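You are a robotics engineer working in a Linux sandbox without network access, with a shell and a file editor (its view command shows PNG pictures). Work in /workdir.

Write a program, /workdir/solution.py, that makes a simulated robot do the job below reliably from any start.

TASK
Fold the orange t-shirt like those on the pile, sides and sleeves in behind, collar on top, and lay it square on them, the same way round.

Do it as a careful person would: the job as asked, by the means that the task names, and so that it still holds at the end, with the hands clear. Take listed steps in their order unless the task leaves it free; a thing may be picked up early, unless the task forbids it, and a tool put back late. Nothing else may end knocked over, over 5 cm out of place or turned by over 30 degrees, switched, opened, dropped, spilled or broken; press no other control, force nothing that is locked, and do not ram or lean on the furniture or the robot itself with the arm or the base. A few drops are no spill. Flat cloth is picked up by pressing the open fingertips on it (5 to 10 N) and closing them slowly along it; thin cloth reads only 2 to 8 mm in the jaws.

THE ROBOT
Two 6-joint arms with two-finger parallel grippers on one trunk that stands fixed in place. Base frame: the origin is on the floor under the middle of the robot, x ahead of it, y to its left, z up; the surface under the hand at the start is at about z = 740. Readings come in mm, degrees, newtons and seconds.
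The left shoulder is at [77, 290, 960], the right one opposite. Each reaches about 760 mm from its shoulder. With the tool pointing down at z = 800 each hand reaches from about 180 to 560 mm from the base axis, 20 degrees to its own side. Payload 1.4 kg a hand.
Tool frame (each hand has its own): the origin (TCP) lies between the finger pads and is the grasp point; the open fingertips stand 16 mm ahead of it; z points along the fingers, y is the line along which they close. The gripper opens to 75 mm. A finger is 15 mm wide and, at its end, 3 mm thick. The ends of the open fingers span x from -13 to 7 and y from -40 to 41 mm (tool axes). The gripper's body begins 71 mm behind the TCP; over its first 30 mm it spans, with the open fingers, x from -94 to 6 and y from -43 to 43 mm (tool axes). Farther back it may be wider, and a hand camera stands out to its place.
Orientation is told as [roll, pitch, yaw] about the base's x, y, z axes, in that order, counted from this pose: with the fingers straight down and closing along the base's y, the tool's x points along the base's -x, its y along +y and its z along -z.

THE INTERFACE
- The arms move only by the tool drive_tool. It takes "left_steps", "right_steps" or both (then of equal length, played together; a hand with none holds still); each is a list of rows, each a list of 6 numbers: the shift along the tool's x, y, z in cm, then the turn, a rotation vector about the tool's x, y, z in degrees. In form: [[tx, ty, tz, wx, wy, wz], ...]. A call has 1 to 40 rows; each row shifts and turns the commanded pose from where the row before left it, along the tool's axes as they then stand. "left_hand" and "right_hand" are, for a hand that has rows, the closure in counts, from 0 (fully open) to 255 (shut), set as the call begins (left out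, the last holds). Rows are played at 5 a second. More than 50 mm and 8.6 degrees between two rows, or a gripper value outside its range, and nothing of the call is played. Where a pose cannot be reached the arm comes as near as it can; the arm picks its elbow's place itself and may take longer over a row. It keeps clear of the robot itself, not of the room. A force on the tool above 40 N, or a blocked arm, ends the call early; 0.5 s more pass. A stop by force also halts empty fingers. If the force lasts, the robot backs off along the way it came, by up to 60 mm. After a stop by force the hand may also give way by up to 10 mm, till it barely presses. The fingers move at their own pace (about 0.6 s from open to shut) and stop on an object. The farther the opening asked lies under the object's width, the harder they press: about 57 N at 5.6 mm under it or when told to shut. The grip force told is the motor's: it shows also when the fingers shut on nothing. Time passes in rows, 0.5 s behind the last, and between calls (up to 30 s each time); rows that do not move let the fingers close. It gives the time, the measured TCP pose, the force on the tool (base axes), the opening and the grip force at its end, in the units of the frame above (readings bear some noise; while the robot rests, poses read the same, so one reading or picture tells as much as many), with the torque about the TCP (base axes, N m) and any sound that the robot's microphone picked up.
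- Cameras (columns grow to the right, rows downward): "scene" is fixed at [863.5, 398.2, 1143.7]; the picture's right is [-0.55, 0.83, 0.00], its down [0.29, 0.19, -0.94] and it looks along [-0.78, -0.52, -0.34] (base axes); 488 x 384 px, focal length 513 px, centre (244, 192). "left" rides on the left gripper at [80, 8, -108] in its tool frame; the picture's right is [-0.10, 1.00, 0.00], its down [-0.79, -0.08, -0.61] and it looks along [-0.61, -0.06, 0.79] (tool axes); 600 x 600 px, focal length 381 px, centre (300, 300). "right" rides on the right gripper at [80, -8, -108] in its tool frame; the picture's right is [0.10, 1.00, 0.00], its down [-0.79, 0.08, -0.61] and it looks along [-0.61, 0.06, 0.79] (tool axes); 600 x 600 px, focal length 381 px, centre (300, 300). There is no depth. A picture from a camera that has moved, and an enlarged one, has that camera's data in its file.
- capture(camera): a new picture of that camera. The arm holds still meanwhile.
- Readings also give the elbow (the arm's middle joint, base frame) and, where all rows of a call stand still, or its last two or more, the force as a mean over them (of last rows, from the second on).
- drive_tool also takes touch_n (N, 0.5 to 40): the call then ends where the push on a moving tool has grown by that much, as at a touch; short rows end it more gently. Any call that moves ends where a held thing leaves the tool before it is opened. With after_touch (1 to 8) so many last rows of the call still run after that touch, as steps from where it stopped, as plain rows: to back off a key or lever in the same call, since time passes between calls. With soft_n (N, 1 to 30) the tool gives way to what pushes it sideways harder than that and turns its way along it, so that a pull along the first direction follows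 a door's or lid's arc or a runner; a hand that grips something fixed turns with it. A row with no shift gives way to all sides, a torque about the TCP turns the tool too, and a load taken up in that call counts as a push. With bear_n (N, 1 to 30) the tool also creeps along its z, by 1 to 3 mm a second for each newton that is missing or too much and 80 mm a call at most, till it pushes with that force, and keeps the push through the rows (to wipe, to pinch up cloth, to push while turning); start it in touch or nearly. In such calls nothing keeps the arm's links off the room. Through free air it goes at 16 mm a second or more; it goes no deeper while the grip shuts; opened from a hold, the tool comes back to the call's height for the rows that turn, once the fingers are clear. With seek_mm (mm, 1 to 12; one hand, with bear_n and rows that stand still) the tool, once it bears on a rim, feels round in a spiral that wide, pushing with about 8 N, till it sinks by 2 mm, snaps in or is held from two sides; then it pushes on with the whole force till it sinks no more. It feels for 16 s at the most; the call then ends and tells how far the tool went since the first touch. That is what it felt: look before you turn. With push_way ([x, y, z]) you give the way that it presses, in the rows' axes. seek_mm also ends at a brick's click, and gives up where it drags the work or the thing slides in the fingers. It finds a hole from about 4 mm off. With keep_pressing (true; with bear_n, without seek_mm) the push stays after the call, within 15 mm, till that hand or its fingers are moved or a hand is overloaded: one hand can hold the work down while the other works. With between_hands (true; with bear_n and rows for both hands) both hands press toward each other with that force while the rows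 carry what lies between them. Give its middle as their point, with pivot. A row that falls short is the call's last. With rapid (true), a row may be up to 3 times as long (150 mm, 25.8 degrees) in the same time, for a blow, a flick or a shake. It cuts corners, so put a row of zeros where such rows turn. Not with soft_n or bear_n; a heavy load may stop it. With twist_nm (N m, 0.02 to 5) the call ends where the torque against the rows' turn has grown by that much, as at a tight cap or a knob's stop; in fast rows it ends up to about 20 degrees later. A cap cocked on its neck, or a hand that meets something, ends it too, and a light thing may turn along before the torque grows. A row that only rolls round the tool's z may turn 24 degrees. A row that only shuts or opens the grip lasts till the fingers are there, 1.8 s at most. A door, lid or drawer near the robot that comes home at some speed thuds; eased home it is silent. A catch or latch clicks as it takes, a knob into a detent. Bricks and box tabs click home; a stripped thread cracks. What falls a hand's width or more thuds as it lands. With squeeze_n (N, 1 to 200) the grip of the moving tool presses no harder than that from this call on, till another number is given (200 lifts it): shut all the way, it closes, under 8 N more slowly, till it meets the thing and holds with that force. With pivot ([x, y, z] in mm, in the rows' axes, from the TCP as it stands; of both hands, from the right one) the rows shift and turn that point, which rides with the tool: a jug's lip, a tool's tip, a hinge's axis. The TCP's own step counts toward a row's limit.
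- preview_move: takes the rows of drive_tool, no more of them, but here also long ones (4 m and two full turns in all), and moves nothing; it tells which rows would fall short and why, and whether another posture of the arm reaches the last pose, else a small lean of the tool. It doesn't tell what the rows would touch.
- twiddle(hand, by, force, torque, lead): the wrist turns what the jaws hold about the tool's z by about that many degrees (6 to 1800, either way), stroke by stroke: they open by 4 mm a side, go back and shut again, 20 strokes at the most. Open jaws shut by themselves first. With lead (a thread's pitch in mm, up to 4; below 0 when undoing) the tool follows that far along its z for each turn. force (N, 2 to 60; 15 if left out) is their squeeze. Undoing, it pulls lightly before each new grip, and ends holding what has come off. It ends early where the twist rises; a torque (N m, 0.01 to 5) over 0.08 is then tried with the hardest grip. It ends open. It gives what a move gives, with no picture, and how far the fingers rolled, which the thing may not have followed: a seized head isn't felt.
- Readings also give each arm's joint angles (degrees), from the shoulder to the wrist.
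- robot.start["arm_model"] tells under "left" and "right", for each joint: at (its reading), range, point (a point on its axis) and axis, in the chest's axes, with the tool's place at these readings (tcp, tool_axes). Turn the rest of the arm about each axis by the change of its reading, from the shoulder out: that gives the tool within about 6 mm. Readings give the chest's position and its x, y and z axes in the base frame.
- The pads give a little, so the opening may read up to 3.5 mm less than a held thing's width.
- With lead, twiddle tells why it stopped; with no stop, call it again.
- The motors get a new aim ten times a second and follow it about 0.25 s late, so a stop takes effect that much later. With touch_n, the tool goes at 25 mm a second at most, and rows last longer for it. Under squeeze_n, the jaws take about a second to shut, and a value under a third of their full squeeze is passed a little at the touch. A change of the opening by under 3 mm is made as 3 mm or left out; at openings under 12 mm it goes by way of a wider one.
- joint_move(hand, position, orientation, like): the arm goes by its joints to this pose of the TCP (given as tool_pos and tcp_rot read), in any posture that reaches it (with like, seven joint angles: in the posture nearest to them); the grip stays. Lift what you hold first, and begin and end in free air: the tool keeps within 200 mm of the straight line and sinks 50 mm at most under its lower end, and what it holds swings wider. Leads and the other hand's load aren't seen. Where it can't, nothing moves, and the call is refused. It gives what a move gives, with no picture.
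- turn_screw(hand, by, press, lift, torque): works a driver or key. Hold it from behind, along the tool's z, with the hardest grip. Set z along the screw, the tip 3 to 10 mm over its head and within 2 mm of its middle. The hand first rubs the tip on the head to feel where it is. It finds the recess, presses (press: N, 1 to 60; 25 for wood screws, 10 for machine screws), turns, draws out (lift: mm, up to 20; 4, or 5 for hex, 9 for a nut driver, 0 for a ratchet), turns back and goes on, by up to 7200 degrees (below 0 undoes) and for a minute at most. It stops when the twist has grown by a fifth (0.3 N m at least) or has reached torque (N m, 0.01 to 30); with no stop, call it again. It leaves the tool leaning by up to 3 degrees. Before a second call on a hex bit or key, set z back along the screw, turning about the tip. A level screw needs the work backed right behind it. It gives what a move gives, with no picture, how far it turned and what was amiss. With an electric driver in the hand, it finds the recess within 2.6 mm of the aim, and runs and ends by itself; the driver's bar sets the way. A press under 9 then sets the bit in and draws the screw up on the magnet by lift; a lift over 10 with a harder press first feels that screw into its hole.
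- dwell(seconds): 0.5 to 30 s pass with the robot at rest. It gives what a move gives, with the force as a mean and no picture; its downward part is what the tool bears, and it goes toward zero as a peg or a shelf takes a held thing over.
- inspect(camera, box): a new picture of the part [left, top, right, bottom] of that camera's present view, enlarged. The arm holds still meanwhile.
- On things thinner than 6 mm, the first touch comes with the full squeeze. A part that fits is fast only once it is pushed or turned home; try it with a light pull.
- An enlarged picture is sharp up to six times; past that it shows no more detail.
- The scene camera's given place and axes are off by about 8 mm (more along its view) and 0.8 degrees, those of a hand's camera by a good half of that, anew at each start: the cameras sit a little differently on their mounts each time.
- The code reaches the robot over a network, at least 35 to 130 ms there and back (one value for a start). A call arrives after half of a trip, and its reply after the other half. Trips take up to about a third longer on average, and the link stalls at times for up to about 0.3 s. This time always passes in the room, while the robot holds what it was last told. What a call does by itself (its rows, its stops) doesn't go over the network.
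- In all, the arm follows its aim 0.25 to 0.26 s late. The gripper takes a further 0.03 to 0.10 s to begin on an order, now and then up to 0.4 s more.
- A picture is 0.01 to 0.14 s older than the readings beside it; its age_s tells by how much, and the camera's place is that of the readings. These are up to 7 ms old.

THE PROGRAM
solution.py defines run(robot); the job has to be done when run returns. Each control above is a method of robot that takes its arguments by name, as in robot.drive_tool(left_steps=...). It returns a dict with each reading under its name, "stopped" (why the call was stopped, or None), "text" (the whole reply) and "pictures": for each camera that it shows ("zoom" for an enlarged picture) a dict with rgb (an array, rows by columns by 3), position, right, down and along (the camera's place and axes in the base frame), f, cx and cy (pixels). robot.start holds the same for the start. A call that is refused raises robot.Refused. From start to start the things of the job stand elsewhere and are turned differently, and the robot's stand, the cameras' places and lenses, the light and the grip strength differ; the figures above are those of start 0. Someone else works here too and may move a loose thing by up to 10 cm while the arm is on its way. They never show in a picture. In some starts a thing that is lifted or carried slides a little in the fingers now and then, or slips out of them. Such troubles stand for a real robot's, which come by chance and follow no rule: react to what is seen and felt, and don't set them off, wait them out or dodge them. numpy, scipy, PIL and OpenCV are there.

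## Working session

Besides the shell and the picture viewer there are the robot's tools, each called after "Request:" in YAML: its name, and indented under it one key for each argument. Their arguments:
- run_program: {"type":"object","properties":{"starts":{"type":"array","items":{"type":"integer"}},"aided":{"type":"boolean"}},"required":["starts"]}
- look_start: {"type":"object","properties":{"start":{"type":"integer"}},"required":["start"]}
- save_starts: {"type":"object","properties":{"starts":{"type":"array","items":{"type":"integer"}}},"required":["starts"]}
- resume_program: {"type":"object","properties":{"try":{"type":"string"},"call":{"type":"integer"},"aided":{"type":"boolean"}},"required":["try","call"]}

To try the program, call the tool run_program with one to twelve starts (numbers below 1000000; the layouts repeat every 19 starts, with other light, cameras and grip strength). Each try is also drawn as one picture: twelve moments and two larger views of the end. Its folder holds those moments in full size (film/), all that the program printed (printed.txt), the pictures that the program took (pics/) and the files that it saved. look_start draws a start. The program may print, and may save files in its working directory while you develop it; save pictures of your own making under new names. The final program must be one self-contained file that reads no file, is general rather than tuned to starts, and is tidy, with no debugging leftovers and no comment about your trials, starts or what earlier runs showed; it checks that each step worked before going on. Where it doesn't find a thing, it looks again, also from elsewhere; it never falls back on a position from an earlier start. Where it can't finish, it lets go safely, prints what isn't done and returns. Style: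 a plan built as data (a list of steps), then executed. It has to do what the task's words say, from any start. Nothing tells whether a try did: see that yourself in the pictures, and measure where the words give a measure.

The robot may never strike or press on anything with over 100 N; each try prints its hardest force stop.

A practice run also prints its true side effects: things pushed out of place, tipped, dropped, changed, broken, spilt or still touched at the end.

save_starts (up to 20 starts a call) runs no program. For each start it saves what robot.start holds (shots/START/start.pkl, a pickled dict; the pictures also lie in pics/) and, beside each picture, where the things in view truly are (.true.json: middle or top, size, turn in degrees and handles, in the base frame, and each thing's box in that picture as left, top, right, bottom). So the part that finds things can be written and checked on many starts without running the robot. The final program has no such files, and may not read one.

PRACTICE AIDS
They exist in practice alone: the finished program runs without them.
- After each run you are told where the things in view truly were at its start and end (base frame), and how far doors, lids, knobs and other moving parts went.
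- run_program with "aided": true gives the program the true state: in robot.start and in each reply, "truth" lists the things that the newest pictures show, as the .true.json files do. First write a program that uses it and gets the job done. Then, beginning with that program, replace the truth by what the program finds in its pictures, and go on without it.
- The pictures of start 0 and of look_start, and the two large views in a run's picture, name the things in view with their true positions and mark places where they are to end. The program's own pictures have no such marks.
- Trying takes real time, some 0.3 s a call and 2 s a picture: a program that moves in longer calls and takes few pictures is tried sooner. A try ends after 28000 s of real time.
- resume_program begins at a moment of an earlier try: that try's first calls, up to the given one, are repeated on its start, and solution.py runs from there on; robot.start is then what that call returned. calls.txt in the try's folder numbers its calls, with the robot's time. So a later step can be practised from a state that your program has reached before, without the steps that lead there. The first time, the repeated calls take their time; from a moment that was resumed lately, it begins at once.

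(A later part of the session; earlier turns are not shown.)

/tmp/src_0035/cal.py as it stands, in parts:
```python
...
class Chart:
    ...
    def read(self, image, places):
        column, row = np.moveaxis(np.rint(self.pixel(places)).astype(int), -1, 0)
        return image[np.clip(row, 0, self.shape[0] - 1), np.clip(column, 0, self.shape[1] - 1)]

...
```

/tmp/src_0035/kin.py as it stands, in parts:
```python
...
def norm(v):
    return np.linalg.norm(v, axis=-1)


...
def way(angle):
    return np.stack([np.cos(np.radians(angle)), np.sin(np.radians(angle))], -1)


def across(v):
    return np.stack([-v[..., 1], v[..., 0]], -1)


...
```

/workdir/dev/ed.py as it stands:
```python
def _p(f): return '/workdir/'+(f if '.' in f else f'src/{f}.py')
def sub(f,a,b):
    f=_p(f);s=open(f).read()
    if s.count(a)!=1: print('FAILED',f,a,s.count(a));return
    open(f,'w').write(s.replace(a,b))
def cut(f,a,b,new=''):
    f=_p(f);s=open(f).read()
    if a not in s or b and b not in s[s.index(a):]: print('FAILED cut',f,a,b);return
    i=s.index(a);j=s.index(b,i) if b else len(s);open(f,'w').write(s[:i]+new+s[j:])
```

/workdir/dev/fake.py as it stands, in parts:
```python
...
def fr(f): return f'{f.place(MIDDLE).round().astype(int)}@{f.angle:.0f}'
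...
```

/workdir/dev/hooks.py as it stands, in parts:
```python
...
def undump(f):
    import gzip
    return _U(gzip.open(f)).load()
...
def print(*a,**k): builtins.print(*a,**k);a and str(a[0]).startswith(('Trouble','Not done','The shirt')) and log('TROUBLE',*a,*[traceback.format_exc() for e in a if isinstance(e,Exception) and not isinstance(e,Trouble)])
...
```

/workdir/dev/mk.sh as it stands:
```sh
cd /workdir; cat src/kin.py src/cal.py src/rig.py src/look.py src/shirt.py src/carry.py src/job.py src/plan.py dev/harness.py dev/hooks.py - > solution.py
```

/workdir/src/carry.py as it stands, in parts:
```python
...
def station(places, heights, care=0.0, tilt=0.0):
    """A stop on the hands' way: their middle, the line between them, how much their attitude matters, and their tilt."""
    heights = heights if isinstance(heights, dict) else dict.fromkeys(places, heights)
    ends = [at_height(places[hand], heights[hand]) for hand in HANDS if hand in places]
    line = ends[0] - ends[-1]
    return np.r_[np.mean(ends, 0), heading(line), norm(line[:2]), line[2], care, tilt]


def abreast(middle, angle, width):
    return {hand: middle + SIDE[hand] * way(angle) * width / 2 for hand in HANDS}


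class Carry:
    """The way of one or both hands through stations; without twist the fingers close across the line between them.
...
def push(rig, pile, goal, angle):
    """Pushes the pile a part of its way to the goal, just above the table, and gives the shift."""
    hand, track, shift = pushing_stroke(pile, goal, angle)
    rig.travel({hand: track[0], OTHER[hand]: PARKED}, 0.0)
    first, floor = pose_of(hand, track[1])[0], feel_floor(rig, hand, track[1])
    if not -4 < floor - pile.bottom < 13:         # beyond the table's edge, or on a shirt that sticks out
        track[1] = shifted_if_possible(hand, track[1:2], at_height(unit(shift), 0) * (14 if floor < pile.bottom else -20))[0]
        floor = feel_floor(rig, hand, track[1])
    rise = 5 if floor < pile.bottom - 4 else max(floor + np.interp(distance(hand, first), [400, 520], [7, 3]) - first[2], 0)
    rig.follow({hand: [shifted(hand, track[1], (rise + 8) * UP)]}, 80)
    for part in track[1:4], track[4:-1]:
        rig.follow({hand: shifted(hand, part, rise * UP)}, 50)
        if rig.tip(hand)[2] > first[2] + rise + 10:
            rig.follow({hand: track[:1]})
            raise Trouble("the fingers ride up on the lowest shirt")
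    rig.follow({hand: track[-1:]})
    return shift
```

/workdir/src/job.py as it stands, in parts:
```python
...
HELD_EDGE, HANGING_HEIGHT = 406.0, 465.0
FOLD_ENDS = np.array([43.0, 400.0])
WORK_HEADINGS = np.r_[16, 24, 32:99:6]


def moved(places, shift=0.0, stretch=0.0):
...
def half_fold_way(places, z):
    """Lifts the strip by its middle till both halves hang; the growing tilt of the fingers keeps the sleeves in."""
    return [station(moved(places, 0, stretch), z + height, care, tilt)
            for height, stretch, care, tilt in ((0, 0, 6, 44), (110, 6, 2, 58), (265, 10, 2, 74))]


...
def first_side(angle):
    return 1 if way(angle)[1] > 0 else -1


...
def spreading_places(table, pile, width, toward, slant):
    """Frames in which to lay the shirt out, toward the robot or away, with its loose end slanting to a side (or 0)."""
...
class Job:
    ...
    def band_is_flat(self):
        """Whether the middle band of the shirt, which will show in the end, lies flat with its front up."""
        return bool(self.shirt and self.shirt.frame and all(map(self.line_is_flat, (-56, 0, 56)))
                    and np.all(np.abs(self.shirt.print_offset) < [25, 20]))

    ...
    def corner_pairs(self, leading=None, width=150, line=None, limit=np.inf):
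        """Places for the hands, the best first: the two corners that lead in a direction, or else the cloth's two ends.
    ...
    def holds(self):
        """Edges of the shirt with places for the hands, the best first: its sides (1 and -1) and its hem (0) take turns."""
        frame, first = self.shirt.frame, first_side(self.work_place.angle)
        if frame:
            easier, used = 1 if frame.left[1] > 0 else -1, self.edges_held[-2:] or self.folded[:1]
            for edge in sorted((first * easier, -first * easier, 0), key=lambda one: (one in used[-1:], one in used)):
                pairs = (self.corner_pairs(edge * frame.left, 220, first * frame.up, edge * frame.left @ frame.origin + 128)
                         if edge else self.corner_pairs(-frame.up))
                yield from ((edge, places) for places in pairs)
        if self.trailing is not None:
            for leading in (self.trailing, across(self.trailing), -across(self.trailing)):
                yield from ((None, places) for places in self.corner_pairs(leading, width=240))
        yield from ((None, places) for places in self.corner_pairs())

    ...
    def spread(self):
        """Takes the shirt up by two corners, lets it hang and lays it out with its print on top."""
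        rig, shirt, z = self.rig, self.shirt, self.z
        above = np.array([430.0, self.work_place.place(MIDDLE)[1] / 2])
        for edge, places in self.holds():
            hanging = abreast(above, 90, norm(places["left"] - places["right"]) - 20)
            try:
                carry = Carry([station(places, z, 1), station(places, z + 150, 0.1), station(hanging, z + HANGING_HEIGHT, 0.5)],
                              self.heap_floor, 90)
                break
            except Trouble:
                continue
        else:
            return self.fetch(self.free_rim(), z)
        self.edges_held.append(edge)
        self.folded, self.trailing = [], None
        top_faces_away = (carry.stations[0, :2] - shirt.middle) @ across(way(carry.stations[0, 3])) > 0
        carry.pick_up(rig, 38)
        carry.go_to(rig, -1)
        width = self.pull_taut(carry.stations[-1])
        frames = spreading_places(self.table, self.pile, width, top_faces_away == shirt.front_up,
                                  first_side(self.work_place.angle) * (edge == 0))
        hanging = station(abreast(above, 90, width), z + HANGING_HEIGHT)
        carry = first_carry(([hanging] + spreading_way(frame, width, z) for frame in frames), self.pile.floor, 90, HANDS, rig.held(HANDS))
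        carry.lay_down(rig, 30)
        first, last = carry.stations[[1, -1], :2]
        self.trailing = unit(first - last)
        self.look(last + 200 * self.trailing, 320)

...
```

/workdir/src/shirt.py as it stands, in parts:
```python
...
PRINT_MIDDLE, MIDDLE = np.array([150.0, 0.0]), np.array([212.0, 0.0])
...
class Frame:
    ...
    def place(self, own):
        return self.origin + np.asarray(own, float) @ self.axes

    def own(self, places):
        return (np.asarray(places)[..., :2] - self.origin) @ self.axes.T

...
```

```bash
cd /workdir; sed -n 272,286p src/job.py; grep -n "def load_state" -A32 dev/*.py | head -80; cat dev/t52.py; cat dev/hooks.py | head -120
```

```text
                    and np.all(np.abs(self.shirt.print_offset) < [25, 20]))

    def side_is_spread(self, side, least=120):
        shows = {down: self.in_the_open(self.shirt.frame.place([down, 130 * side]), 0) for down in (80, 150, 250, 370)}
        return all(self.shirt.edge(side, down) > (least if shown else least - 22) for down, shown in shows.items())

    def is_spread(self):
        """Whether the shirt lies ready for folding; too few lifts, or a last one by the hem, leave pleats in it."""
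        from_heap = self.edges_held[:1] == [None]
        if len(self.edges_held) < 2 + from_heap or self.edges_held[-1] == 0 or not self.band_is_flat():
            return False
        held, first = self.edges_held[-1], first_side(self.work_place.angle)
        least = {held: 120 if held == first else 85}
        return all(self.side_is_spread(side, least.get(side, max(146 - 2 * len(self.edges_held), 120))) for side in (1, -1))

dev/hooks.py:21:def load_state(run,call):
dev/hooks.py-22-    job,calls,tr=undump(f'/workdir/runs/{run}/state_{call:03d}.pkl');c=job.rig.calibration
dev/hooks.py-23-    for s in c.shots: s.rgb=cv2.imread(s.file)
dev/hooks.py-24-    c.grains=[Grain(s,c.table_z) for s in c.shots];return job,calls,tr
dev/hooks.py-25-def resume(robot,run,call,folded=None):
dev/hooks.py-26-    job,calls,tr=load_state(run,call);robot=job.rig.robot=Spy(robot);robot.calls=calls;robot.tr=tr;_RIG[0]=job.rig;_JOB[0]=job;job.folded=folded or job.folded;return job
dev/hooks.py-27-_JOB=[None]
dev/hooks.py-28-def hook(cls,name):
dev/hooks.py-29-    def deco(f):
dev/hooks.py-30-        old=getattr(cls,name);setattr(cls,name,lambda *a,**k:f(old,*a,**k))
dev/hooks.py-31-    return deco
dev/hooks.py-32-@hook(Rig,'shot_of')
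dev/hooks.py-33-def _(old,s,h,p):
dev/hooks.py-34-    x=old(s,h,p);x.file=os.path.abspath(f'shot_{len(s.calibration.shots):03d}.png');cv2.imwrite(x.file,x.rgb);return x
dev/hooks.py-35-@hook(Job,'__init__')
dev/hooks.py-36-def _(old,s,robot):
dev/hooks.py-37-    old(s,Spy(robot));_RIG[0]=s.rig;_JOB[0]=s
dev/hooks.py-38-def draw(job,view,frame=None,name=''):
dev/hooks.py-39-    im=view.rgb.copy();ch=view.chart;t=job.rig.robot.tr
dev/hooks.py-40-    for p in grid(range(0,1000,100),range(-800,800,100)): cv2.drawMarker(im,tuple(ch.pixel(p).astype(int).tolist()),(0,0,255) if p[0]==500 and p[1]==0 else (0,0,0),0,8,2)
dev/hooks.py-41-    if frame is not None: cv2.polylines(im,[ch.pixel(frame.place(OUTLINE)).astype(np.int32)],True,(0,0,255),1)
dev/hooks.py-42-    if job.pile: cv2.polylines(im,[ch.pixel(job.pile.corners(0)[[0,1,3,2]]).astype(np.int32)],True,(255,255,0),1)
dev/hooks.py-43-    if t:
dev/hooks.py-44-        for i,p in enumerate(t['own_corners']+[t['neck']]): cv2.putText(im,'hHsSn'[i],tuple((ch.pixel(p)+[-5,5]).astype(int).tolist()),0,.6,(255,255,255),2)
dev/hooks.py-45-    show(im,f'{job.rig.robot.calls}{name}')
dev/hooks.py-46-@hook(Job,'look')
dev/hooks.py-47-def _(old,s,*a):
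dev/hooks.py-48-    old(s,*a);c=s.shirt;t=s.rig.robot.tr or {}
dev/hooks.py-49-    log('LOOK',s.rig.robot.calls,_TAG[0][2:8],'mid',*((c.frame.place(MIDDLE),round(c.frame.angle)) if c.frame else (c.middle,)),'front',int(c.front_up),'print',round(c.print_score,2),'open',t.get('lies_open'),'top',t.get('top_z'),'held',s.edges_held[-1:],'band',int(s.band_is_flat()),
dev/hooks.py-50-        *(['\n  ends',*[c.ends(b).round() for b in(-68,-54,0,54,68)],'edges',*[c.span(c.frame,1,a).round() for a in range(60,410,80)],'pr',c.frame.own(c.print_frame.place(PRINT_MIDDLE))] if c.frame else []))
dev/hooks.py-51-    draw(s,c.view,c.frame,_TAG[0][2:8]);save(s)
dev/hooks.py-52-@hook(Job,'survey')
dev/hooks.py-53-def _(old,s):
from fake import *
ims=[]
for name,shots,pile,strip,depth,tr in undump('/tmp/finals.pkl'):
    t=Table.__new__(Table);t.depth=depth
    height,tp=locate_print(shots,pile.middle,pile.top+30)
    if tp is None: print(name,'none');continue
    frame=strip.frame.carried(strip.print_frame,tp);view=TopView(shots,chart_around(pile.middle,260),pile.top+18)
    rim=rim_of(patches_of(view,t)[0],view.chart)[0];o=pile.frame.own(rim)
    collar,chest=pile.frame.own(frame.place([OUTLINE[0],PRINT_MIDDLE]))-[OUTLINE[0],PRINT_MIDDLE]
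    sc=[]
    for s in shots:
        v=TopView([s],chart_around(pile.middle,200),height);nc=cv2.erode(cv2.dilate(v.cloth.astype(np.uint8),disc(20)),disc(28))>0;sc.append(round(find_print(v.ink&nc,v.chart)[1],2))
    print(name.ljust(13),'rise',round(height-pile.top),'ang',round(wrap(frame.angle-pile.frame.angle)),'collar',round(collar[1]),'chest',chest.round().astype(int),'out',round(pile.gap(rim).max()),'c/r',(pile.box[:,0]-o.min(0)).round().astype(int),'f/l',(o.max(0)-pile.box[:,1]).round().astype(int),'score',max(sc))
    s=min(shots,key=lambda s:norm(s.position[:2]-pile.middle));v=TopView([s],chart_around(pile.middle,200,1),pile.top+22);im=v.rgb.copy()
    cv2.polylines(im,[v.chart.pixel(pile.corners(0)[[0,1,3,2]]).astype(np.int32)],True,(255,255,0),1)
    im=cv2.warpAffine(im,cv2.getRotationMatrix2D((200,200),-pile.frame.angle,1),(400,400))[60:340,75:325].copy();cv2.putText(im,name,(2,12),0,.45,(255,255,255),1);ims.append(im)
tile(ims,8)
# ---- dev hooks
START=int(os.getcwd().split('start')[-1].split('_')[0]) if 'start' in os.getcwd() else 0
VAR=START//19
class _P(pickle.Pickler):
    def persistent_id(s,o):
        if isinstance(o,type) and globals().get(o.__name__) is o and o.__module__==Rig.__module__: return ('cls',o.__name__)
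        if isinstance(o,(Spy,Grain)): return ('none',)
class _U(pickle.Unpickler):
    def persistent_load(s,p): return globals()[p[1]] if p[0]=='cls' else None
def dump(o,f):
    import gzip
    with gzip.open(f,'wb',1) as g: _P(g).dump(o)
def undump(f):
    import gzip
    return _U(gzip.open(f)).load()
def save(job):
    r=job.rig.robot;c=job.rig.calibration;keep=[(s.rgb,s.clear) for s in c.shots];rp=job.rig.reply;job.rig.reply={k:v for k,v in rp.items() if k!='pictures'}
    for s in c.shots: s.rgb=None
    dump((job,r.calls,r.tr),f'state_{r.calls:03d}.pkl');job.rig.reply=rp
    for s,k in zip(c.shots,keep): s.rgb=k[0]
def load_state(run,call):
    job,calls,tr=undump(f'/workdir/runs/{run}/state_{call:03d}.pkl');c=job.rig.calibration
    for s in c.shots: s.rgb=cv2.imread(s.file)
    c.grains=[Grain(s,c.table_z) for s in c.shots];return job,calls,tr
def resume(robot,run,call,folded=None):
    job,calls,tr=load_state(run,call);robot=job.rig.robot=Spy(robot);robot.calls=calls;robot.tr=tr;_RIG[0]=job.rig;_JOB[0]=job;job.folded=folded or job.folded;return job
_JOB=[None]
def hook(cls,name):
    def deco(f):
        old=getattr(cls,name);setattr(cls,name,lambda *a,**k:f(old,*a,**k))
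    return deco
@hook(Rig,'shot_of')
def _(old,s,h,p):
    x=old(s,h,p);x.file=os.path.abspath(f'shot_{len(s.calibration.shots):03d}.png');cv2.imwrite(x.file,x.rgb);return x
@hook(Job,'__init__')
def _(old,s,robot):
    old(s,Spy(robot));_RIG[0]=s.rig;_JOB[0]=s
def draw(job,view,frame=None,name=''):
    im=view.rgb.copy();ch=view.chart;t=job.rig.robot.tr
    for p in grid(range(0,1000,100),range(-800,800,100)): cv2.drawMarker(im,tuple(ch.pixel(p).astype(int).tolist()),(0,0,255) if p[0]==500 and p[1]==0 else (0,0,0),0,8,2)
    if frame is not None: cv2.polylines(im,[ch.pixel(frame.place(OUTLINE)).astype(np.int32)],True,(0,0,255),1)
    if job.pile: cv2.polylines(im,[ch.pixel(job.pile.corners(0)[[0,1,3,2]]).astype(np.int32)],True,(255,255,0),1)
    if t:
        for i,p in enumerate(t['own_corners']+[t['neck']]): cv2.putText(im,'hHsSn'[i],tuple((ch.pixel(p)+[-5,5]).astype(int).tolist()),0,.6,(255,255,255),2)
    show(im,f'{job.rig.robot.calls}{name}')
@hook(Job,'look')
def _(old,s,*a):
    old(s,*a);c=s.shirt;t=s.rig.robot.tr or {}
    log('LOOK',s.rig.robot.calls,_TAG[0][2:8],'mid',*((c.frame.place(MIDDLE),round(c.frame.angle)) if c.frame else (c.middle,)),'front',int(c.front_up),'print',round(c.print_score,2),'open',t.get('lies_open'),'top',t.get('top_z'),'held',s.edges_held[-1:],'band',int(s.band_is_flat()),
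        *(['\n  ends',*[c.ends(b).round() for b in(-68,-54,0,54,68)],'edges',*[c.span(c.frame,1,a).round() for a in range(60,410,80)],'pr',c.frame.own(c.print_frame.place(PRINT_MIDDLE))] if c.frame else []))
    draw(s,c.view,c.frame,_TAG[0][2:8]);save(s)
@hook(Job,'survey')
def _(old,s):
    try: old(s)
    finally:
        p=s.pile
        if p: log('PILE',p.middle,p.frame.angle,p.box.ravel(),round(p.top,1),'table',round(s.z,1),'WORK',*((s.work_place.place(MIDDLE),s.work_place.angle) if s.work_place else ()))
        if not s.shirt: save(s)
@hook(Carry,'pick_up')
def _(old,s,rig,*op):
    log('CARRY cost',round(float(s.cost),1),s.pinches)
    for i in s.marks: log('   ',*[np.round(stance_of(h,t[i])).astype(int) for h,t in s.tracks.items()])
    old(s,rig,*op);log('PICKED',[rig.width(h) for h in s.tracks])
def peek(rig,cams=('scene',)):
    for c in cams: show(rig.robot.capture(camera=c)['pictures'][c]['rgb'],'p'+c[0])
def final_view(job):
    draw(job,TopView(job.final,chart_around(job.pile.middle,200,.5),job.pile.top+12),None,'final');log('FINAL',job.rig.robot.tr)
def print(*a,**k): builtins.print(*a,**k);a and str(a[0]).startswith(('Trouble','Not done','The shirt')) and log('TROUBLE',*a,*[traceback.format_exc() for e in a if isinstance(e,Exception) and not isinstance(e,Trouble)])
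def go(job,limit=9,until=None,secs=1e9):
    for _ in range(limit):
        left=list(itertools.takewhile(lambda step: not step.is_done(job), PLAN[::-1]))[::-1]
        if not left or left[0].action is until: return True
        name=left[0].action.__name__
        if time.time()-_T0>secs+{'fold_second_side':120,'draw_pile_nearer':300,'fold_and_lay':400,'push_pile_back':600}.get(name,0): return
        tag(f"  {name.replace('fold_','').ljust(6,'_')} real {time.time()-_T0:.0f}")
        job.attempt(getattr(Job,name))
_la=look_at
_SH=[]
def look_at(rig,places):
    r=_la(rig,places);_SH.extend(r);return r
@hook(Job,'faults')
def _(old,s):
    _SH.clear();r=old(s);shots=list(_SH)
    p=s.pile;h,f=locate_print(shots,p.middle,p.top+30);v=TopView(shots,chart_around(p.middle,260),p.top+18);rim=rim_of(patches_of(v,s.table)[0],v.chart)[0];o=p.frame.own(rim)
    log('PACKET',round(max(r[1]),2),'chest',r[0],'faults',*[f'{x:.2f}' for x in r[1]],'rise',round(h-p.top),*((p.frame.own(f.place(PRINT_MIDDLE))-PRINT_MIDDLE,wrap(f.angle-p.frame.angle)) if f else ()),'out',round(p.gap(rim).max()),'collar/right',p.box[:,0]-o.min(0),'fold/left',o.max(0)-p.box[:,1])
    s.final=shots;final_view(s);save(s);return r
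RUN=int(os.path.basename(os.getcwd())[:3]) if 'start' in os.getcwd() else 0
_ps=press_and_shut
def press_and_shut(rig,goals,opening):
    _ps(rig,goals,opening);log('PINCH',opening,*[f'{h[0]}{rig.width(h)}' for h in goals])

def plog(s,w): log('PILEAT',w,s.pile.middle,round(s.pile.frame.angle,1),'margin',round(laying_margin(s.pile)),'off',s.pile.middle-(s.pile_as_found or s.pile).middle)
@hook(Job,'slide_pile')
def _(old,s,g,a):
    log('GOAL',g,round(a))
    try: old(s,g,a)
    finally: plog(s,'pushed');draw(s,TopView(_SH[-2:],chart_around(s.pile.middle,200,1),s.pile.top-10+20*s.on_pile),None,'slid');save(s)
```

```bash
cd /workdir; cp -r src /tmp/src_0325; cat > /tmp/e.py <<'EOF'
exec(open('dev/ed.py').read())
sub('job','WORK_HEADINGS = np.r_[16, 24, 32:99:6]\n','WORK_HEADINGS = np.r_[16, 24, 32:99:6]\nHEM, COLLAR = 0, 2        # the shirt\'s edges, besides its left side 1 and its right side -1\n')
sub('job','''the best first: its sides (1 and -1) and its hem (0) take turns."""''','''the best first: its sides and its hem take turns."""''')
sub('job','''(first * easier, -first * easier, 0), key''','''(first * easier, -first * easier, HEM), key''')
sub('job','''                         if edge else self.corner_pairs(-frame.up))
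                yield from ((edge, places) for places in pairs)
''','''                         if edge != HEM else self.corner_pairs(-frame.up))
                yield from ((edge, places) for places in pairs)
            if self.edges_held[-1:] == [None] and self.band_is_flat():
                yield from ((COLLAR, places) for places in self.corner_pairs(frame.up))
''')
sub('job','first_side(self.work_place.angle) * (edge == 0))','first_side(self.work_place.angle) * {HEM: 1, COLLAR: -1}.get(edge, 0))')
sub('job','or a last one by the hem, leave','or a last one by an end, leave')
sub('job','self.edges_held[-1] == 0 or','self.edges_held[-1] in (HEM, COLLAR) or')
sub('job','((0, 0, 6, 44),','((0, 0, 24, 44),')
sub('carry','[400, 520], [7, 3])','[400, 520], [7, 5])')
EOF
python3 /tmp/e.py; sh dev/mk.sh </dev/null; grep -h "^LOOK" runs/047_start1160/*.txt runs/047_start1160/*.log 2>/dev/null | head -40; ls runs/047_start1160 | head -50
```

```text
LOOK 15 find_s mid [476. 160.] front 0 print 0.08 open None top None held [] band 0
LOOK 29 spread mid [588.2  79.2] -29 front 1 print 0.66 open None top None held [None] band 0 
LOOK 48 spread mid [575.5 198.9] 69 front 1 print 0.76 open None top None held [-1] band 0 
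LOOK 61 spread mid [429.7 281.8] 69 front 1 print 0.87 open None top None held [1] band 0 
LOOK 74 spread mid [438.6 164.9] 25 front 1 print 0.98 open None top None held [0] band 1 
LOOK 96 spread mid [553.  154.1] 77 front 1 print 0.99 open None top None held [-1] band 1 
LOOK 107 first_ mid [487.7 151.2] 15 front 1 print 0.92 open None top None held [1] band 1 
LOOK 118 second mid [489.  137.8] 14 front 1 print 0.89 open None top None held [] band 1 
LOOK 160 find_s mid [478.4  73.7] front 0 print 0.11 open None top None held [] band 0
LOOK 205 spread mid [621.  -17.5] front 1 print 0.46 open None top None held [None] band 0
LOOK 227 spread mid [368.3 155. ] front 1 print 0.61 open None top None held [None] band 0
LOOK 246 spread mid [517.9 168.8] -114 front 1 print 0.95 open None top None held [None] band 1 
LOOK 264 spread mid [455.2 224.8] -92 front 1 print 0.98 open None top None held [None] band 1 
LOOK 282 first_ mid [534.3 146.4] -101 front 1 print 0.98 open None top None held [None] band 1 
LOOK 300 first_ mid [462.2 212.8] -96 front 1 print 0.99 open None top None held [None] band 1 
LOOK 315 first_ mid [527.9 148. ] -102 front 1 print 0.98 open None top None held [None] band 1 
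LOOK 333 first_ mid [459.4 229.4] -96 front 1 print 0.98 open None top None held [None] band 1 
LOOK 347 first_ mid [533.3 153.9] -103 front 1 print 0.98 open None top None held [None] band 1 
LOOK 365 first_ mid [455.8 228.9] -95 front 1 print 0.99 open None top None held [None] band 1 
LOOK 379 first_ mid [538.6 146.4] -101 front 1 print 0.99 open None top None held [None] band 1 
LOOK 397 first_ mid [455.3 224.8] -94 front 1 print 0.99 open None top None held [None] band 1 
LOOK 412 first_ mid [527.1 159.6] -102 front 1 print 0.98 open None top None held [None] band 1 
calls.txt
film
film.png
log.txt
pics
printed.txt
shot_001.png
shot_002.png
shot_003.png
shot_004.png
shot_005.png
shot_006.png
shot_007.png
shot_008.png
shot_009.png
shot_010.png
shot_011.png
shot_012.png
shot_013.png
shot_014.png
shot_015.png
shot_016.png
shot_017.png
shot_018.png
shot_019.png
shot_020.png
shot_021.png
shot_022.png
shot_023.png
shot_024.png
shot_025.png
shot_026.png
shot_027.png
shot_028.png
shot_029.png
shot_030.png
shot_031.png
shot_032.png
shot_033.png
shot_034.png
shot_035.png
shot_036.png
shot_037.png
shot_038.png
shot_039.png
shot_040.png
shot_041.png
shot_042.png
shot_043.png
shot_044.png
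```

```bash
cd /workdir; cat dev/sum.sh; for r in runs/046* runs/047*; do echo -n "$(basename $r): "; grep -h "^LOOK\|^PACKET" $r/log.txt 2>/dev/null | awk '{ if($1=="PACKET") printf("[P %s] ",$2); else { for(i=1;i<=NF;i++) if($i=="held") h=$(i+1); for(i=1;i<=NF;i++) if($i=="band") b=$(i+1); gsub(/\[|\]/,"",h); if(h=="None")h="N"; printf("%s:%s%s ",substr($3,1,2),h,(b==1?"*":"")) } }'; echo; done
```

```text
# usage: sum.sh RUN  -> short log of each try
cd /workdir; for d in $(ls -d runs/$1* | sort -t t -k3 -n); do echo "=== $d"; grep -h "${2:-^LOOK\|^PILE\|^TROUBLE\|^PICKED\|^FINAL}" $d/log.txt | cut -c1-${W:-170}; done
046_start1140: fi: sp:N sp:-1 sp:1 sp:0 sp:1 sp:-1* fi:1* sp:-1* fi:1* se:* [P 0.52] 
046_start1141: fi: sp:N sp:N sp:-1 sp:1* fi:1* se:* [P 0.59] [P 0.6] 
046_start1142: fi: sp:N sp:N sp:-1 sp:1* fi:1 sp:-1* fi:1* se:* [P 0.6] 
046_start1143: fi: sp:N sp:N sp:-1* sp:1* fi:1* se:* [P 0.42] 
046_start1144: fi: sp:N sp:1 sp:N* sp:-1* fi:1* se:* [P 0.88] [P 1.07] 
046_start1145: fi: sp:N sp:-1 sp:1* fi:1* se:* [P 0.76] 
046_start1146: fi: sp:N sp:-1 sp:1* sp:0* sp:-1* fi:1* se:* [P 0.76] 
046_start1147: fi: sp:N sp:N* sp:1* fi:1* se:* [P 1.14] fi: sp:N sp:0 sp:N sp:0 sp:1* fi:1* se:* [P 1.12] 
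046_start1148: fi: sp:N sp:-1 sp:1 sp:0* sp:-1* fi:1* se:* [P 0.94] 
046_start1149: fi: sp:N sp:-1 sp:1* sp:0 sp:1 sp:-1* fi:1* se:* [P 0.61] 
046_start1150: fi: sp:N sp:-1* fi:1* se:* [P 0.88] 
046_start1151: fi: sp:N sp:1 sp:N sp:N sp:N sp:-1* fi:-1* se:* sl:* [P 1.42] fi: sp: sp:0 sp:-1 
047_start1152: fi: sp:N sp:1 sp:-1 sp:0 sp:1 sp:-1* fi:1* se: sp:-1 sp:1* fi:1* se:* [P 1.27] fi: sp:N sp:N sp:N sp:N* fi:1* se:* [P 1.89] fi: sp:N sp:N sp:1* 
047_start1153: fi: sp:N sp:N sp:-1 sp:N* sp:1* fi:1* se:* [P 0.88] 
047_start1154: fi: sp:N sp:-1 sp:1 sp:0* sp:-1* fi:1* se:* [P 0.91] 
047_start1155: fi: sl: sp: sp:0 sp:0 sp:N sp:-1 sp:1* fi:1* se: sp:-1 sp:1* fi:1* se:* [P 1.11] fi: sp: sp:N sp:N sp:1 sp:-1* fi:1* se:* sp:-1 sp:1* 
047_start1156: fi: sp:N sp:-1 sp:1 sp:0 sp:1 sp:-1 sp:0 sp:1 sp:-1* fi:1* sp:-1* fi:1* sp:-1 sp:0 sp:1 sp:-1* fi:1* se:* [P 0.95] 
047_start1157: fi: sp:N sp:N sp:-1 sp:N sp:N sp:-1* sp:1* fi:1* se:* [P 0.91] [P 1.01] 
047_start1158: fi: sp:N sp:N sp:1* sp:-1* fi:1 sp:-1 sp:0 sp:1 sp:-1 sp:N sp:1* sp:-1* fi:1* se:* [P 0.88] 
047_start1159: fi: sp:N sp:N sp:1 sp:-1 sp:0 sp:1 sp:-1* fi:1* se:* [P 1.62] fi: sp:N sp:N sp:N sp:N sp:N sp:N sp:N* fi:1* se:* [P 1.47] fi: sp:N sp:N 
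047_start1160: fi: sp:N sp:-1 sp:1 sp:0* sp:-1* fi:1* se:* [P 1.32] fi: sp:N sp:N sp:N* sp:N* fi:N* fi:N* fi:N* fi:N* fi:N* fi:N* fi:N* fi:N* fi:N* 
047_start1161: fi: sp:N sp:N sp:-1 sp:1* fi:1* se:* [P 1.31] fi: sp:N sp:N sp:N sp:1 sp:-1 sp:0 sp:1 sp:-1 sp:0* sp:1 sp:-1* fi:1* se:* [P 0.96] 
047_start1162: fi: sp:N sp:N sp:N* sp:1* sp:-1* fi:1* se:* [P 0.83] 
047_start1163: fi: sp:N sp:1 sp:-1 sp:0 sp:N sp:-1* fi:1* se:* [P 1.43] fi: sl: sl: sl: sl: sl: sl: sp:N sp:N* sp:0 sp:1 sp:-1 sp:0 sp:1 sp:-1* fi:1* se:* [P 1.56] 
```

```bash
cd /workdir; for s in 047_start1152 047_start1159 047_start1162 047_start1153 047_start1163 046_start1144 046_start1147; do echo $s; grep -h "^LOOK" runs/$s/log.txt | grep "None\] band" | cut -c1-110; done; cat > dev/t60.py <<'EOF'
from fake import *
import sys
def trial(run,call):
    job,_,_=undump(f'/workdir/runs/{run}/state_{call:03d}.pkl');z=job.z;shirt=job.shirt
    above=np.array([430.0, job.work_place.place(MIDDLE)[1] / 2]);tried=[]
    for edge,places in job.holds():
        hanging = abreast(above, 90, norm(places["left"] - places["right"]) - 20)
        try:
            carry = Carry([station(places, z, 1), station(places, z + 150, 0.1), station(hanging, z + HANGING_HEIGHT, 0.5)], job.heap_floor, 90);break
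        except Trouble: tried.append(edge)
    else: print(run,call,'fetch');return
    away=(carry.stations[0, :2] - shirt.middle) @ across(way(carry.stations[0, 3])) > 0
    w=norm(places['left']-places['right'])
    fs=spreading_places(job.table, job.pile, w, away == shirt.front_up, first_side(job.work_place.angle) * {HEM: 1, COLLAR: -1}.get(edge, 0))
    print(run,call,fr(shirt.frame) if shirt.frame else None,'work',fr(job.work_place),'held',job.edges_held[-3:],'tried',tried,'edge',edge,*([shirt.frame.own(p).round() for p in places.values()] if shirt.frame else []),'w',round(w),'toward',away==shirt.front_up,fr(fs[0]))
for a in sys.argv[1:]:
    r,c=a.split(':')
    for k in c.split(','): trial(r,int(k))
EOF
cd dev; python3 t60.py 047_start1160:246,264,282,300
```

```text
047_start1152
LOOK 32 spread mid [301.7 147.5] 33 front 1 print 0.94 open None top None held [None] band 0 
LOOK 258 spread mid [624.7 149.8] front 0 print 0.18 open None top None held [None] band 0
LOOK 274 spread mid [595.8 122.5] front 1 print 0.5 open None top None held [None] band 0
LOOK 291 spread mid [459.5 147.6] front 0 print 0.0 open None top None held [None] band 0
LOOK 308 spread mid [419.9 155. ] 69 front 1 print 0.96 open None top None held [None] band 1 
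LOOK 388 spread mid [613.8 139.8] front 1 print 0.45 open None top None held [None] band 0
LOOK 406 spread mid [463.6 134.7] 64 front 1 print 0.98 open None top None held [None] band 0 
047_start1159
LOOK 36 spread mid [418.    4.6] front 1 print 0.61 open None top None held [None] band 0
LOOK 51 spread mid [521.  -37.1] -168 front 1 print 0.69 open None top None held [None] band 0 
LOOK 200 spread mid [635.4   9.5] front 1 print 0.47 open None top None held [None] band 0
LOOK 218 spread mid [383.2 -17.9] front 1 print 0.44 open None top None held [None] band 0
LOOK 240 spread mid [526.  -13.6] front 0 print 0.16 open None top None held [None] band 0
LOOK 256 spread mid [581.8 -11.4] front 0 print 0.2 open None top None held [None] band 0
LOOK 272 spread mid [524.   14.7] front 0 print 0.21 open None top None held [None] band 0
LOOK 286 spread mid [563.8  31.1] front 1 print 0.18 open None top None held [None] band 0
LOOK 299 spread mid [454.5  41.9] 4 front 1 print 0.98 open None top None held [None] band 1 
LOOK 377 spread mid [646.5   0.5] front 1 print 0.4 open None top None held [None] band 0
LOOK 391 spread mid [336.9 -46.7] -99 front 1 print 0.67 open None top None held [None] band 0 
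047_start1162
LOOK 29 spread mid [567.1  39.3] front 1 print 0.33 open None top None held [None] band 0
LOOK 45 spread mid [425.8  89.5] front 0 print 0.02 open None top None held [None] band 0
LOOK 59 spread mid [375.7  98.3] 87 front 1 print 0.9 open None top None held [None] band 1 
047_start1153
LOOK 32 spread mid [571.1 117.9] front 0 print 0.15 open None top None held [None] band 0
LOOK 50 spread mid [545.1 148.6] 99 front 1 print 0.78 open None top None held [None] band 0 
LOOK 86 spread mid [460.8 152.5] 62 front 1 print 0.98 open None top None held [None] band 1 
047_start1163
LOOK 36 spread mid [326.6 262.9] 21 front 1 print 0.99 open None top None held [None] band 0 
LOOK 119 spread mid [530.5 172.2] 9 front 1 print 0.98 open None top None held [None] band 0 
LOOK 323 spread mid [578.8 139.4] front 1 print 0.49 open None top None held [None] band 0
LOOK 341 spread mid [470.6 198. ] -95 front 1 print 0.98 open None top None held [None] band 1 
046_start1144
LOOK 37 spread mid [289.7 276.3] 15 front 1 print 0.91 open None top None held [None] band 0 
LOOK 76 spread mid [514.9 185.8] 13 front 1 print 0.97 open None top None held [None] band 1 
046_start1147
LOOK 39 spread mid [413.7  22.7] front 1 print 0.46 open None top None held [None] band 0
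LOOK 53 spread mid [485.7  24.1] -180 front 1 print 0.98 open None top None held [None] band 1 
LOOK 148 spread mid [222.1  24.2] -54 front 1 print 0.68 open None top None held [None] band 0 
LOOK 181 spread mid [364.6  79.9] -49 front 1 print 0.98 open None top None held [None] band 0 
047_start1160 246 [518 169]@-114 work [490 150]@16 held [None, None, None] tried [] edge 2 [ 110. -220.] [104. 202.] w 422 toward True [480 230]@-20
047_start1160 264 [455 225]@-92 work [490 150]@16 held [None, None, None] tried [0] edge 2 [115. 214.] [ 102. -197.] w 411 toward False [480  90]@195
047_start1160 282 [534 146]@-101 work [490 150]@16 held [None, None, None] tried [0] edge 2 [ 112. -223.] [ 76. 154.] w 378 toward True [480 220]@-20
047_start1160 300 [462 213]@-96 work [490 150]@16 held [None, None, None] tried [0] edge 2 [109. 215.] [ 101. -201.] w 416 toward False [480  90]@195
```

```bash
cd /workdir; cat src/shirt.py; cd dev; python3 t60.py 047_start1152:308,406,32 047_start1159:51,299,391 047_start1162:59 047_start1163:119,341 046_start1144:76 046_start1147:53,148,181
```

```text
# ---------------------------------------------------------------- the shirt as seen from above
# Places on a shirt are (down, side): mm from the collar's tips toward the hem, and to the left of its middle.

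def mirrored(half):
    half = np.array(half, float)
    return np.vstack([half, half[::-1] * [1, -1]])


OUTLINE = mirrored([[11, 0], [9, 38], [0, 54], [15, 66], [48, 134], [114, 248], [187, 200], [174, 161], [424, 157]])
EYE = np.array([[101.0, 33.0], [131.0, 46.5], [131.0, 18.0]])
PRINT = [EYE, EYE * [1, -1], mirrored([[135, 0], [147, 6.5]]),
         mirrored([[164, 14], [171, 25], [160, 35], [153, 55], [183, 38], [192, 16], [183, 9]])]
PRINT_MIDDLE, MIDDLE = np.array([150.0, 0.0]), np.array([212.0, 0.0])
SHIRT_LENGTH, BODY_SIDE = 424.0, 158.0
STRIP_SIDE, RIM_STEP = 88.0, 5.0
PRINT_FOUND, PRINT_SMOOTH = 0.62, 0.91            # how well the print must match


class Frame:
    """A shirt's own axes on the table; the heading points toward its collar."""

    def __init__(self, place, angle, own=(0.0, 0.0)):
        self.angle, self.up, self.left = float(angle), way(angle), across(way(angle))
        self.axes = np.array([-self.up, self.left])
        self.origin = np.asarray(place, float)[:2] - np.asarray(own) @ self.axes

    def place(self, own):
        return self.origin + np.asarray(own, float) @ self.axes

    def own(self, places):
        return (np.asarray(places)[..., :2] - self.origin) @ self.axes.T

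    def carried(self, before, after):
        """This frame, moved along with another."""
        return Frame(after.place(before.own(self.origin)), wrap(self.angle + after.angle - before.angle))


def find_print(ink, chart):
    """The frame in which the chest print matches the dark pixels best, and how well (0 to 1)."""
    def stencil(angle, step):
        patch = Chart((-75 - step / 2,) * 2, (72, 72), step)
        frame = Frame((0, 0), angle, PRINT_MIDDLE)
        return blur(sum(patch.fill(frame.place(shape)) for shape in PRINT), 2.0 / step)

    def best_of(image, high, step, angles):
        found = []
        for angle in angles:
            mark = stencil(angle, step)
            score = 2 * cv2.matchTemplate(image, mark, cv2.TM_CCORR) / (
                cv2.matchTemplate(image ** 2, np.ones_like(mark), cv2.TM_CCORR) + (mark ** 2).sum())
            found.append((score.max(), angle, high - 72 - step * np.array(np.unravel_index(score.argmax(), score.shape))))
        return max(found, key=lambda one: one[0])

    image, high = np.pad(blur(ink, 2.0 / chart.step), 100), chart.high + 100 * chart.step
    _, angle, place = best_of(image[::3, ::3], high, 3 * chart.step, range(0, 360, 8))
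    row, column = np.maximum((high - place - 82) / chart.step, 0).astype(int)
    size = int(168 / chart.step)
    score, angle, place = best_of(image[row:row + size, column:column + size], high - chart.step * np.array([row, column]),
                                  chart.step, angle + np.arange(-7, 7.1, 0.5))
    return Frame(place, wrap(angle), PRINT_MIDDLE), float(score)


def rim_of(mask, chart):
    """Points round a mask's outer edge, evenly spaced, and the outward normal at each."""
    contour = max(cv2.findContours(mask.astype(np.uint8), cv2.RETR_EXTERNAL, cv2.CHAIN_APPROX_NONE)[0], key=len)
    line = ndimage.gaussian_filter1d(chart.place(contour[:, 0]), 3.0 / chart.step, axis=0, mode="wrap")
    length = np.r_[0.0, np.cumsum(norm(np.diff(line, axis=0)))]
    points = np.column_stack([np.interp(np.arange(0, length[-1], RIM_STEP), length, column) for column in line.T])
    return points, -across(unit(np.roll(points, -1, 0) - np.roll(points, 1, 0)))


def turned(points, angle):
    return points @ np.array([way(angle), across(way(angle))])


def fit_outline(rim, normals, guess, folded):
    """The frame near the guess in which the rim best follows the outline of a flat shirt with those sides folded."""
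    chart = chart_around((0, 0), 300)
    shape = chart.fill(Frame((0, 0), 0, MIDDLE).place(OUTLINE))
    for side in folded:
        shape &= side * chart.places()[..., 1] < STRIP_SIDE
    outline, outward_normals = rim_of(shape, chart)
    tree, place, angle = cKDTree(np.c_[rim, 25 * normals]), guess.place(MIDDLE), guess.angle
    for tolerance in (16.0, 12.0, 9.0, 9.0):
        arms = turned(outline, angle)
        gap, nearest = tree.query(np.c_[place + arms, 25 * turned(outward_normals, angle)])
        weight, normal = np.exp(-0.5 * (gap / tolerance) ** 2), normals[nearest]
        slopes = np.c_[normal, np.radians(dot(across(arms), normal))]
        change = np.linalg.solve(slopes.T * weight @ slopes + 3 * np.eye(3),
                                 slopes.T * weight @ dot(rim[nearest] - place - arms, normal))
        place, angle = place + change[:2], angle + change[2]
    return Frame(place, wrap(angle), MIDDLE)


class Cloth:
    """One patch of orange cloth in a top view."""

    def __init__(self, view, mask, folded=()):
        self.view, self.chart, self.mask = view, view.chart, mask
        self.rim, self.normals = rim_of(mask, self.chart)
        self.middle = self.chart.place(np.argwhere(mask).mean(0)[::-1])
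        self.depth = cv2.distanceTransform(mask.astype(np.uint8), cv2.DIST_L2, 5) * self.chart.step
        ink = view.ink & (self.depth > 8)
        self.front_up = ink.sum() * self.chart.step ** 2 > 600
        self.print_frame, self.print_score = find_print(ink, self.chart)
        self.frame = fit_outline(self.rim, self.normals, self.print_frame, folded) if self.print_score > PRINT_FOUND else None

    @property
    def print_offset(self):
        return self.frame.own(self.print_frame.place(PRINT_MIDDLE)) - PRINT_MIDDLE

    def unseen_rim(self):
        return self.rim[~self.chart.read(self.view.seen, self.rim + 8 * self.normals)]

    def inset(self, depth):
        """Points that lie that far inside the rim."""
        return np.vstack([rim_of(part, self.chart)[0] for part in parts_of(self.depth > depth, self.chart, 100)])

    def span(self, frame, axis, at):
        """Where the cloth begins and ends along one axis of a frame, on a line at that value of the other."""
        own = np.moveaxis(np.meshgrid(np.arange(-330.0, 520.0), at + np.arange(-8, 9, 4)), 0, -1)
        inside = self.chart.read(self.mask, frame.place(own[..., ::-1] if axis else own))
        return np.median([line[on, 0][[0, -1]] if on.any() else [np.nan] * 2 for line, on in zip(own, inside)], 0)

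    def ends(self, side):
        return self.span(self.frame, 0, side)

    def edge(self, side, down):
        """How far the cloth reaches out to one side (1 or -1)."""
        return side * self.span(self.frame, 1, down)[int(side > 0)]


def patches_of(view, table):
    """Masks of the patches of cloth on the table, largest first."""
    solid = cv2.morphologyEx(view.cloth.astype(np.uint8), cv2.MORPH_CLOSE, disc(14 / view.chart.step)) > 0
    mask = (view.cloth | solid & ~view.table) & (table.inside(view.chart.places()) > -6)
    return parts_of(cv2.morphologyEx(mask.astype(np.uint8), cv2.MORPH_OPEN, disc(2)), view.chart, 6000)


Sighting = collections.namedtuple("Sighting", "lens frame score")


def sightings(shots, guess, z):
    """The print at that height in each shot that shows it, from the nearest on."""
    found = []
    for shot in sorted(shots, key=lambda shot: norm(shot.position[:2] - guess)):
        view = TopView([shot], chart_around(guess, 200), z)
        near_cloth = cv2.erode(cv2.dilate(view.cloth.astype(np.uint8), disc(20)), disc(28)) > 0
        found.append(Sighting(shot.position, *find_print(view.ink & near_cloth, view.chart)))
    return [sight for sight in found if sight.score > PRINT_FOUND]


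def locate_print(shots, guess, z):
    """The height near z at which the lines of sight to a print meet, and its frame there (None if none is seen)."""
    found = sightings(shots, guess, z)
    for _ in range(2):
        if len(found) > 1:
            spots = np.array([sight.frame.place(PRINT_MIDDLE) for sight in found])
            lenses = np.array([sight.lens for sight in found])
            slants = (lenses[:, :2] - spots) / (lenses[:, 2:] - z)
            slants -= slants.mean(0)
            z -= (slants * spots).sum() / ((slants ** 2).sum() + 0.01)
            found = sightings(shots, guess, z)
    return z, found[0].frame if found else None


class Pile:
    """The folded shirts: a box in the frame of the top one's print."""

    def __init__(self, rig, guess, table):
        """Measures the cloth about that place, with more shots for as long as a part of its rim is out of sight."""
        self.bottom, shots, wanted = rig.table_z, [], around(guess, 190)
        for _ in range(3):
            shots += look_at(rig, wanted)
            table.add(shots[-2:])
            self.top, self.frame = locate_print(shots, guess, self.bottom + 35)
            if self.frame is None:
                raise Trouble("this cloth shows no print")
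            face = self.face_in(shots, table)
            outside = face.rim + 8 * face.normals
            hidden = outside[~face.chart.read(face.view.table, outside) & (table.inside(outside) > 25)]
            if len(hidden) < 10:
                break
            wanted = around(hidden.mean(0), 110)
        self.box = np.array([np.mean([face.span(self.frame, 0, side) for side in (-50, 50)], 0),
                             np.mean([face.span(self.frame, 1, down) for down in (60, 120, 180)], 0)])
        if not (np.abs(self.gap(face.rim)).mean() < 7 and self.size.max() < 0.62 * SHIRT_LENGTH):
            raise Trouble("this cloth is not folded")

    def face_in(self, shots, table):
        chest = self.frame.place(PRINT_MIDDLE)
        view, below = (TopView(shots, chart_around(chest, 280), z) for z in (self.top - 4, self.bottom + 8))
        view.table |= below.table
        view.cloth &= ~view.table
        for mask in patches_of(view, table):
            if view.chart.read(mask, chest):
                return Cloth(view, mask)
        raise Trouble("this print is on no cloth")

    def follow(self, shots):
        """Takes note if the shots show that the pile has been shifted."""
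        for _, frame, _ in sightings(shots, self.frame.place(PRINT_MIDDLE), self.top)[:1]:
            shift, turn_by = norm(frame.place(PRINT_MIDDLE) - self.frame.place(PRINT_MIDDLE)), abs(wrap(frame.angle - self.frame.angle))
            if shift < 130 and turn_by < 30 and (shift > 10 or turn_by > 4):
                self.frame = frame

    @property
    def middle(self):
        return self.frame.place(self.box.mean(1))

    @property
    def size(self):
        return np.ptp(self.box, axis=1)

    def shifted(self, shift):
        other = copy.copy(self)
        other.frame = Frame(self.frame.origin + shift, self.frame.angle)
        return other

    def corners(self, margin):
        level = self.frame.place(grid(*(self.box + [-margin, margin])))
        return np.vstack([at_height(level, self.bottom), at_height(level, self.top)])

    def gap(self, places):
        """How far the places lie outside the pile."""
        out = np.abs(self.frame.own(places) - self.box.mean(1)) - self.size / 2
        return norm(np.maximum(out, 0)) + np.minimum(out.max(-1), 0)

    def floor(self, places):
        return np.where(self.gap(places) < 30, self.top, self.bottom)


047_start1152 308 [420 155]@69 work [480 120]@16 held [None, None, None] tried [] edge 1 [ 52. 128.] [413.  93.] w 363 toward True [480 140]@-10
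047_start1152 406 [464 135]@64 work [480 120]@16 held [None, None] tried [] edge 1 [ 60. 128.] [418. 125.] w 359 toward True [480 140]@-10
047_start1152 32 [302 147]@33 work [480 120]@16 held [None] tried [] edge 1 [ 62. 127.] [288. -46.] w 284 toward True [480 140]@-10
047_start1159 51 [521 -37]@-168 work [470 120]@16 held [None, None] tried [] edge 1 [68. 74.] [363. 125.] w 300 toward True [470  20]@0
047_start1159 299 [455  42]@4 work [470 120]@16 held [None, None, None] tried [] edge 1 [ 77. 160.] [395. 120.] w 321 toward True [470  20]@0
047_start1159 391 [337 -47]@-99 work [470 120]@16 held [None, None] tried [] edge 0 [409. -94.] [406. 144.] w 238 toward False [480 200]@155
047_start1162 59 [376  98]@87 work [480 120]@16 held [None, None, None] tried [] edge 1 [37. 65.] [407.  71.] w 370 toward True [480  80]@-5
047_start1163 119 [530 172]@9 work [490 150]@16 held [-1, 0, None] tried [1, 1, 1, 1, 1, 1] edge -1 [  72. -116.] [403. -98.] w 331 toward False [480 160]@170
047_start1163 341 [471 198]@-95 work [490 150]@16 held [None, None] tried [0] edge 0 [392.  91.] [ 302. -138.] w 246 toward True [440 140]@15
046_start1144 76 [515 186]@13 work [490 150]@16 held [None, 1, None] tried [] edge -1 [  76. -127.] [406. -79.] w 334 toward False [480 160]@170
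046_start1147 53 [486  24]@-180 work [470 110]@16 held [None, None] tried [] edge 1 [ 62. 129.] [412. 131.] w 350 toward True [480  10]@0
046_start1147 148 [222  24]@-54 work [470 110]@16 held [None] tried [] edge 0 [365. 181.] [260.  69.] w 154 toward True [450 -30]@25
046_start1147 181 [365  80]@-49 work [470 110]@16 held [None, 0, None] tried [] edge 0 [405. 138.] [341.  -1.] w 153 toward True [450 -30]@25
```

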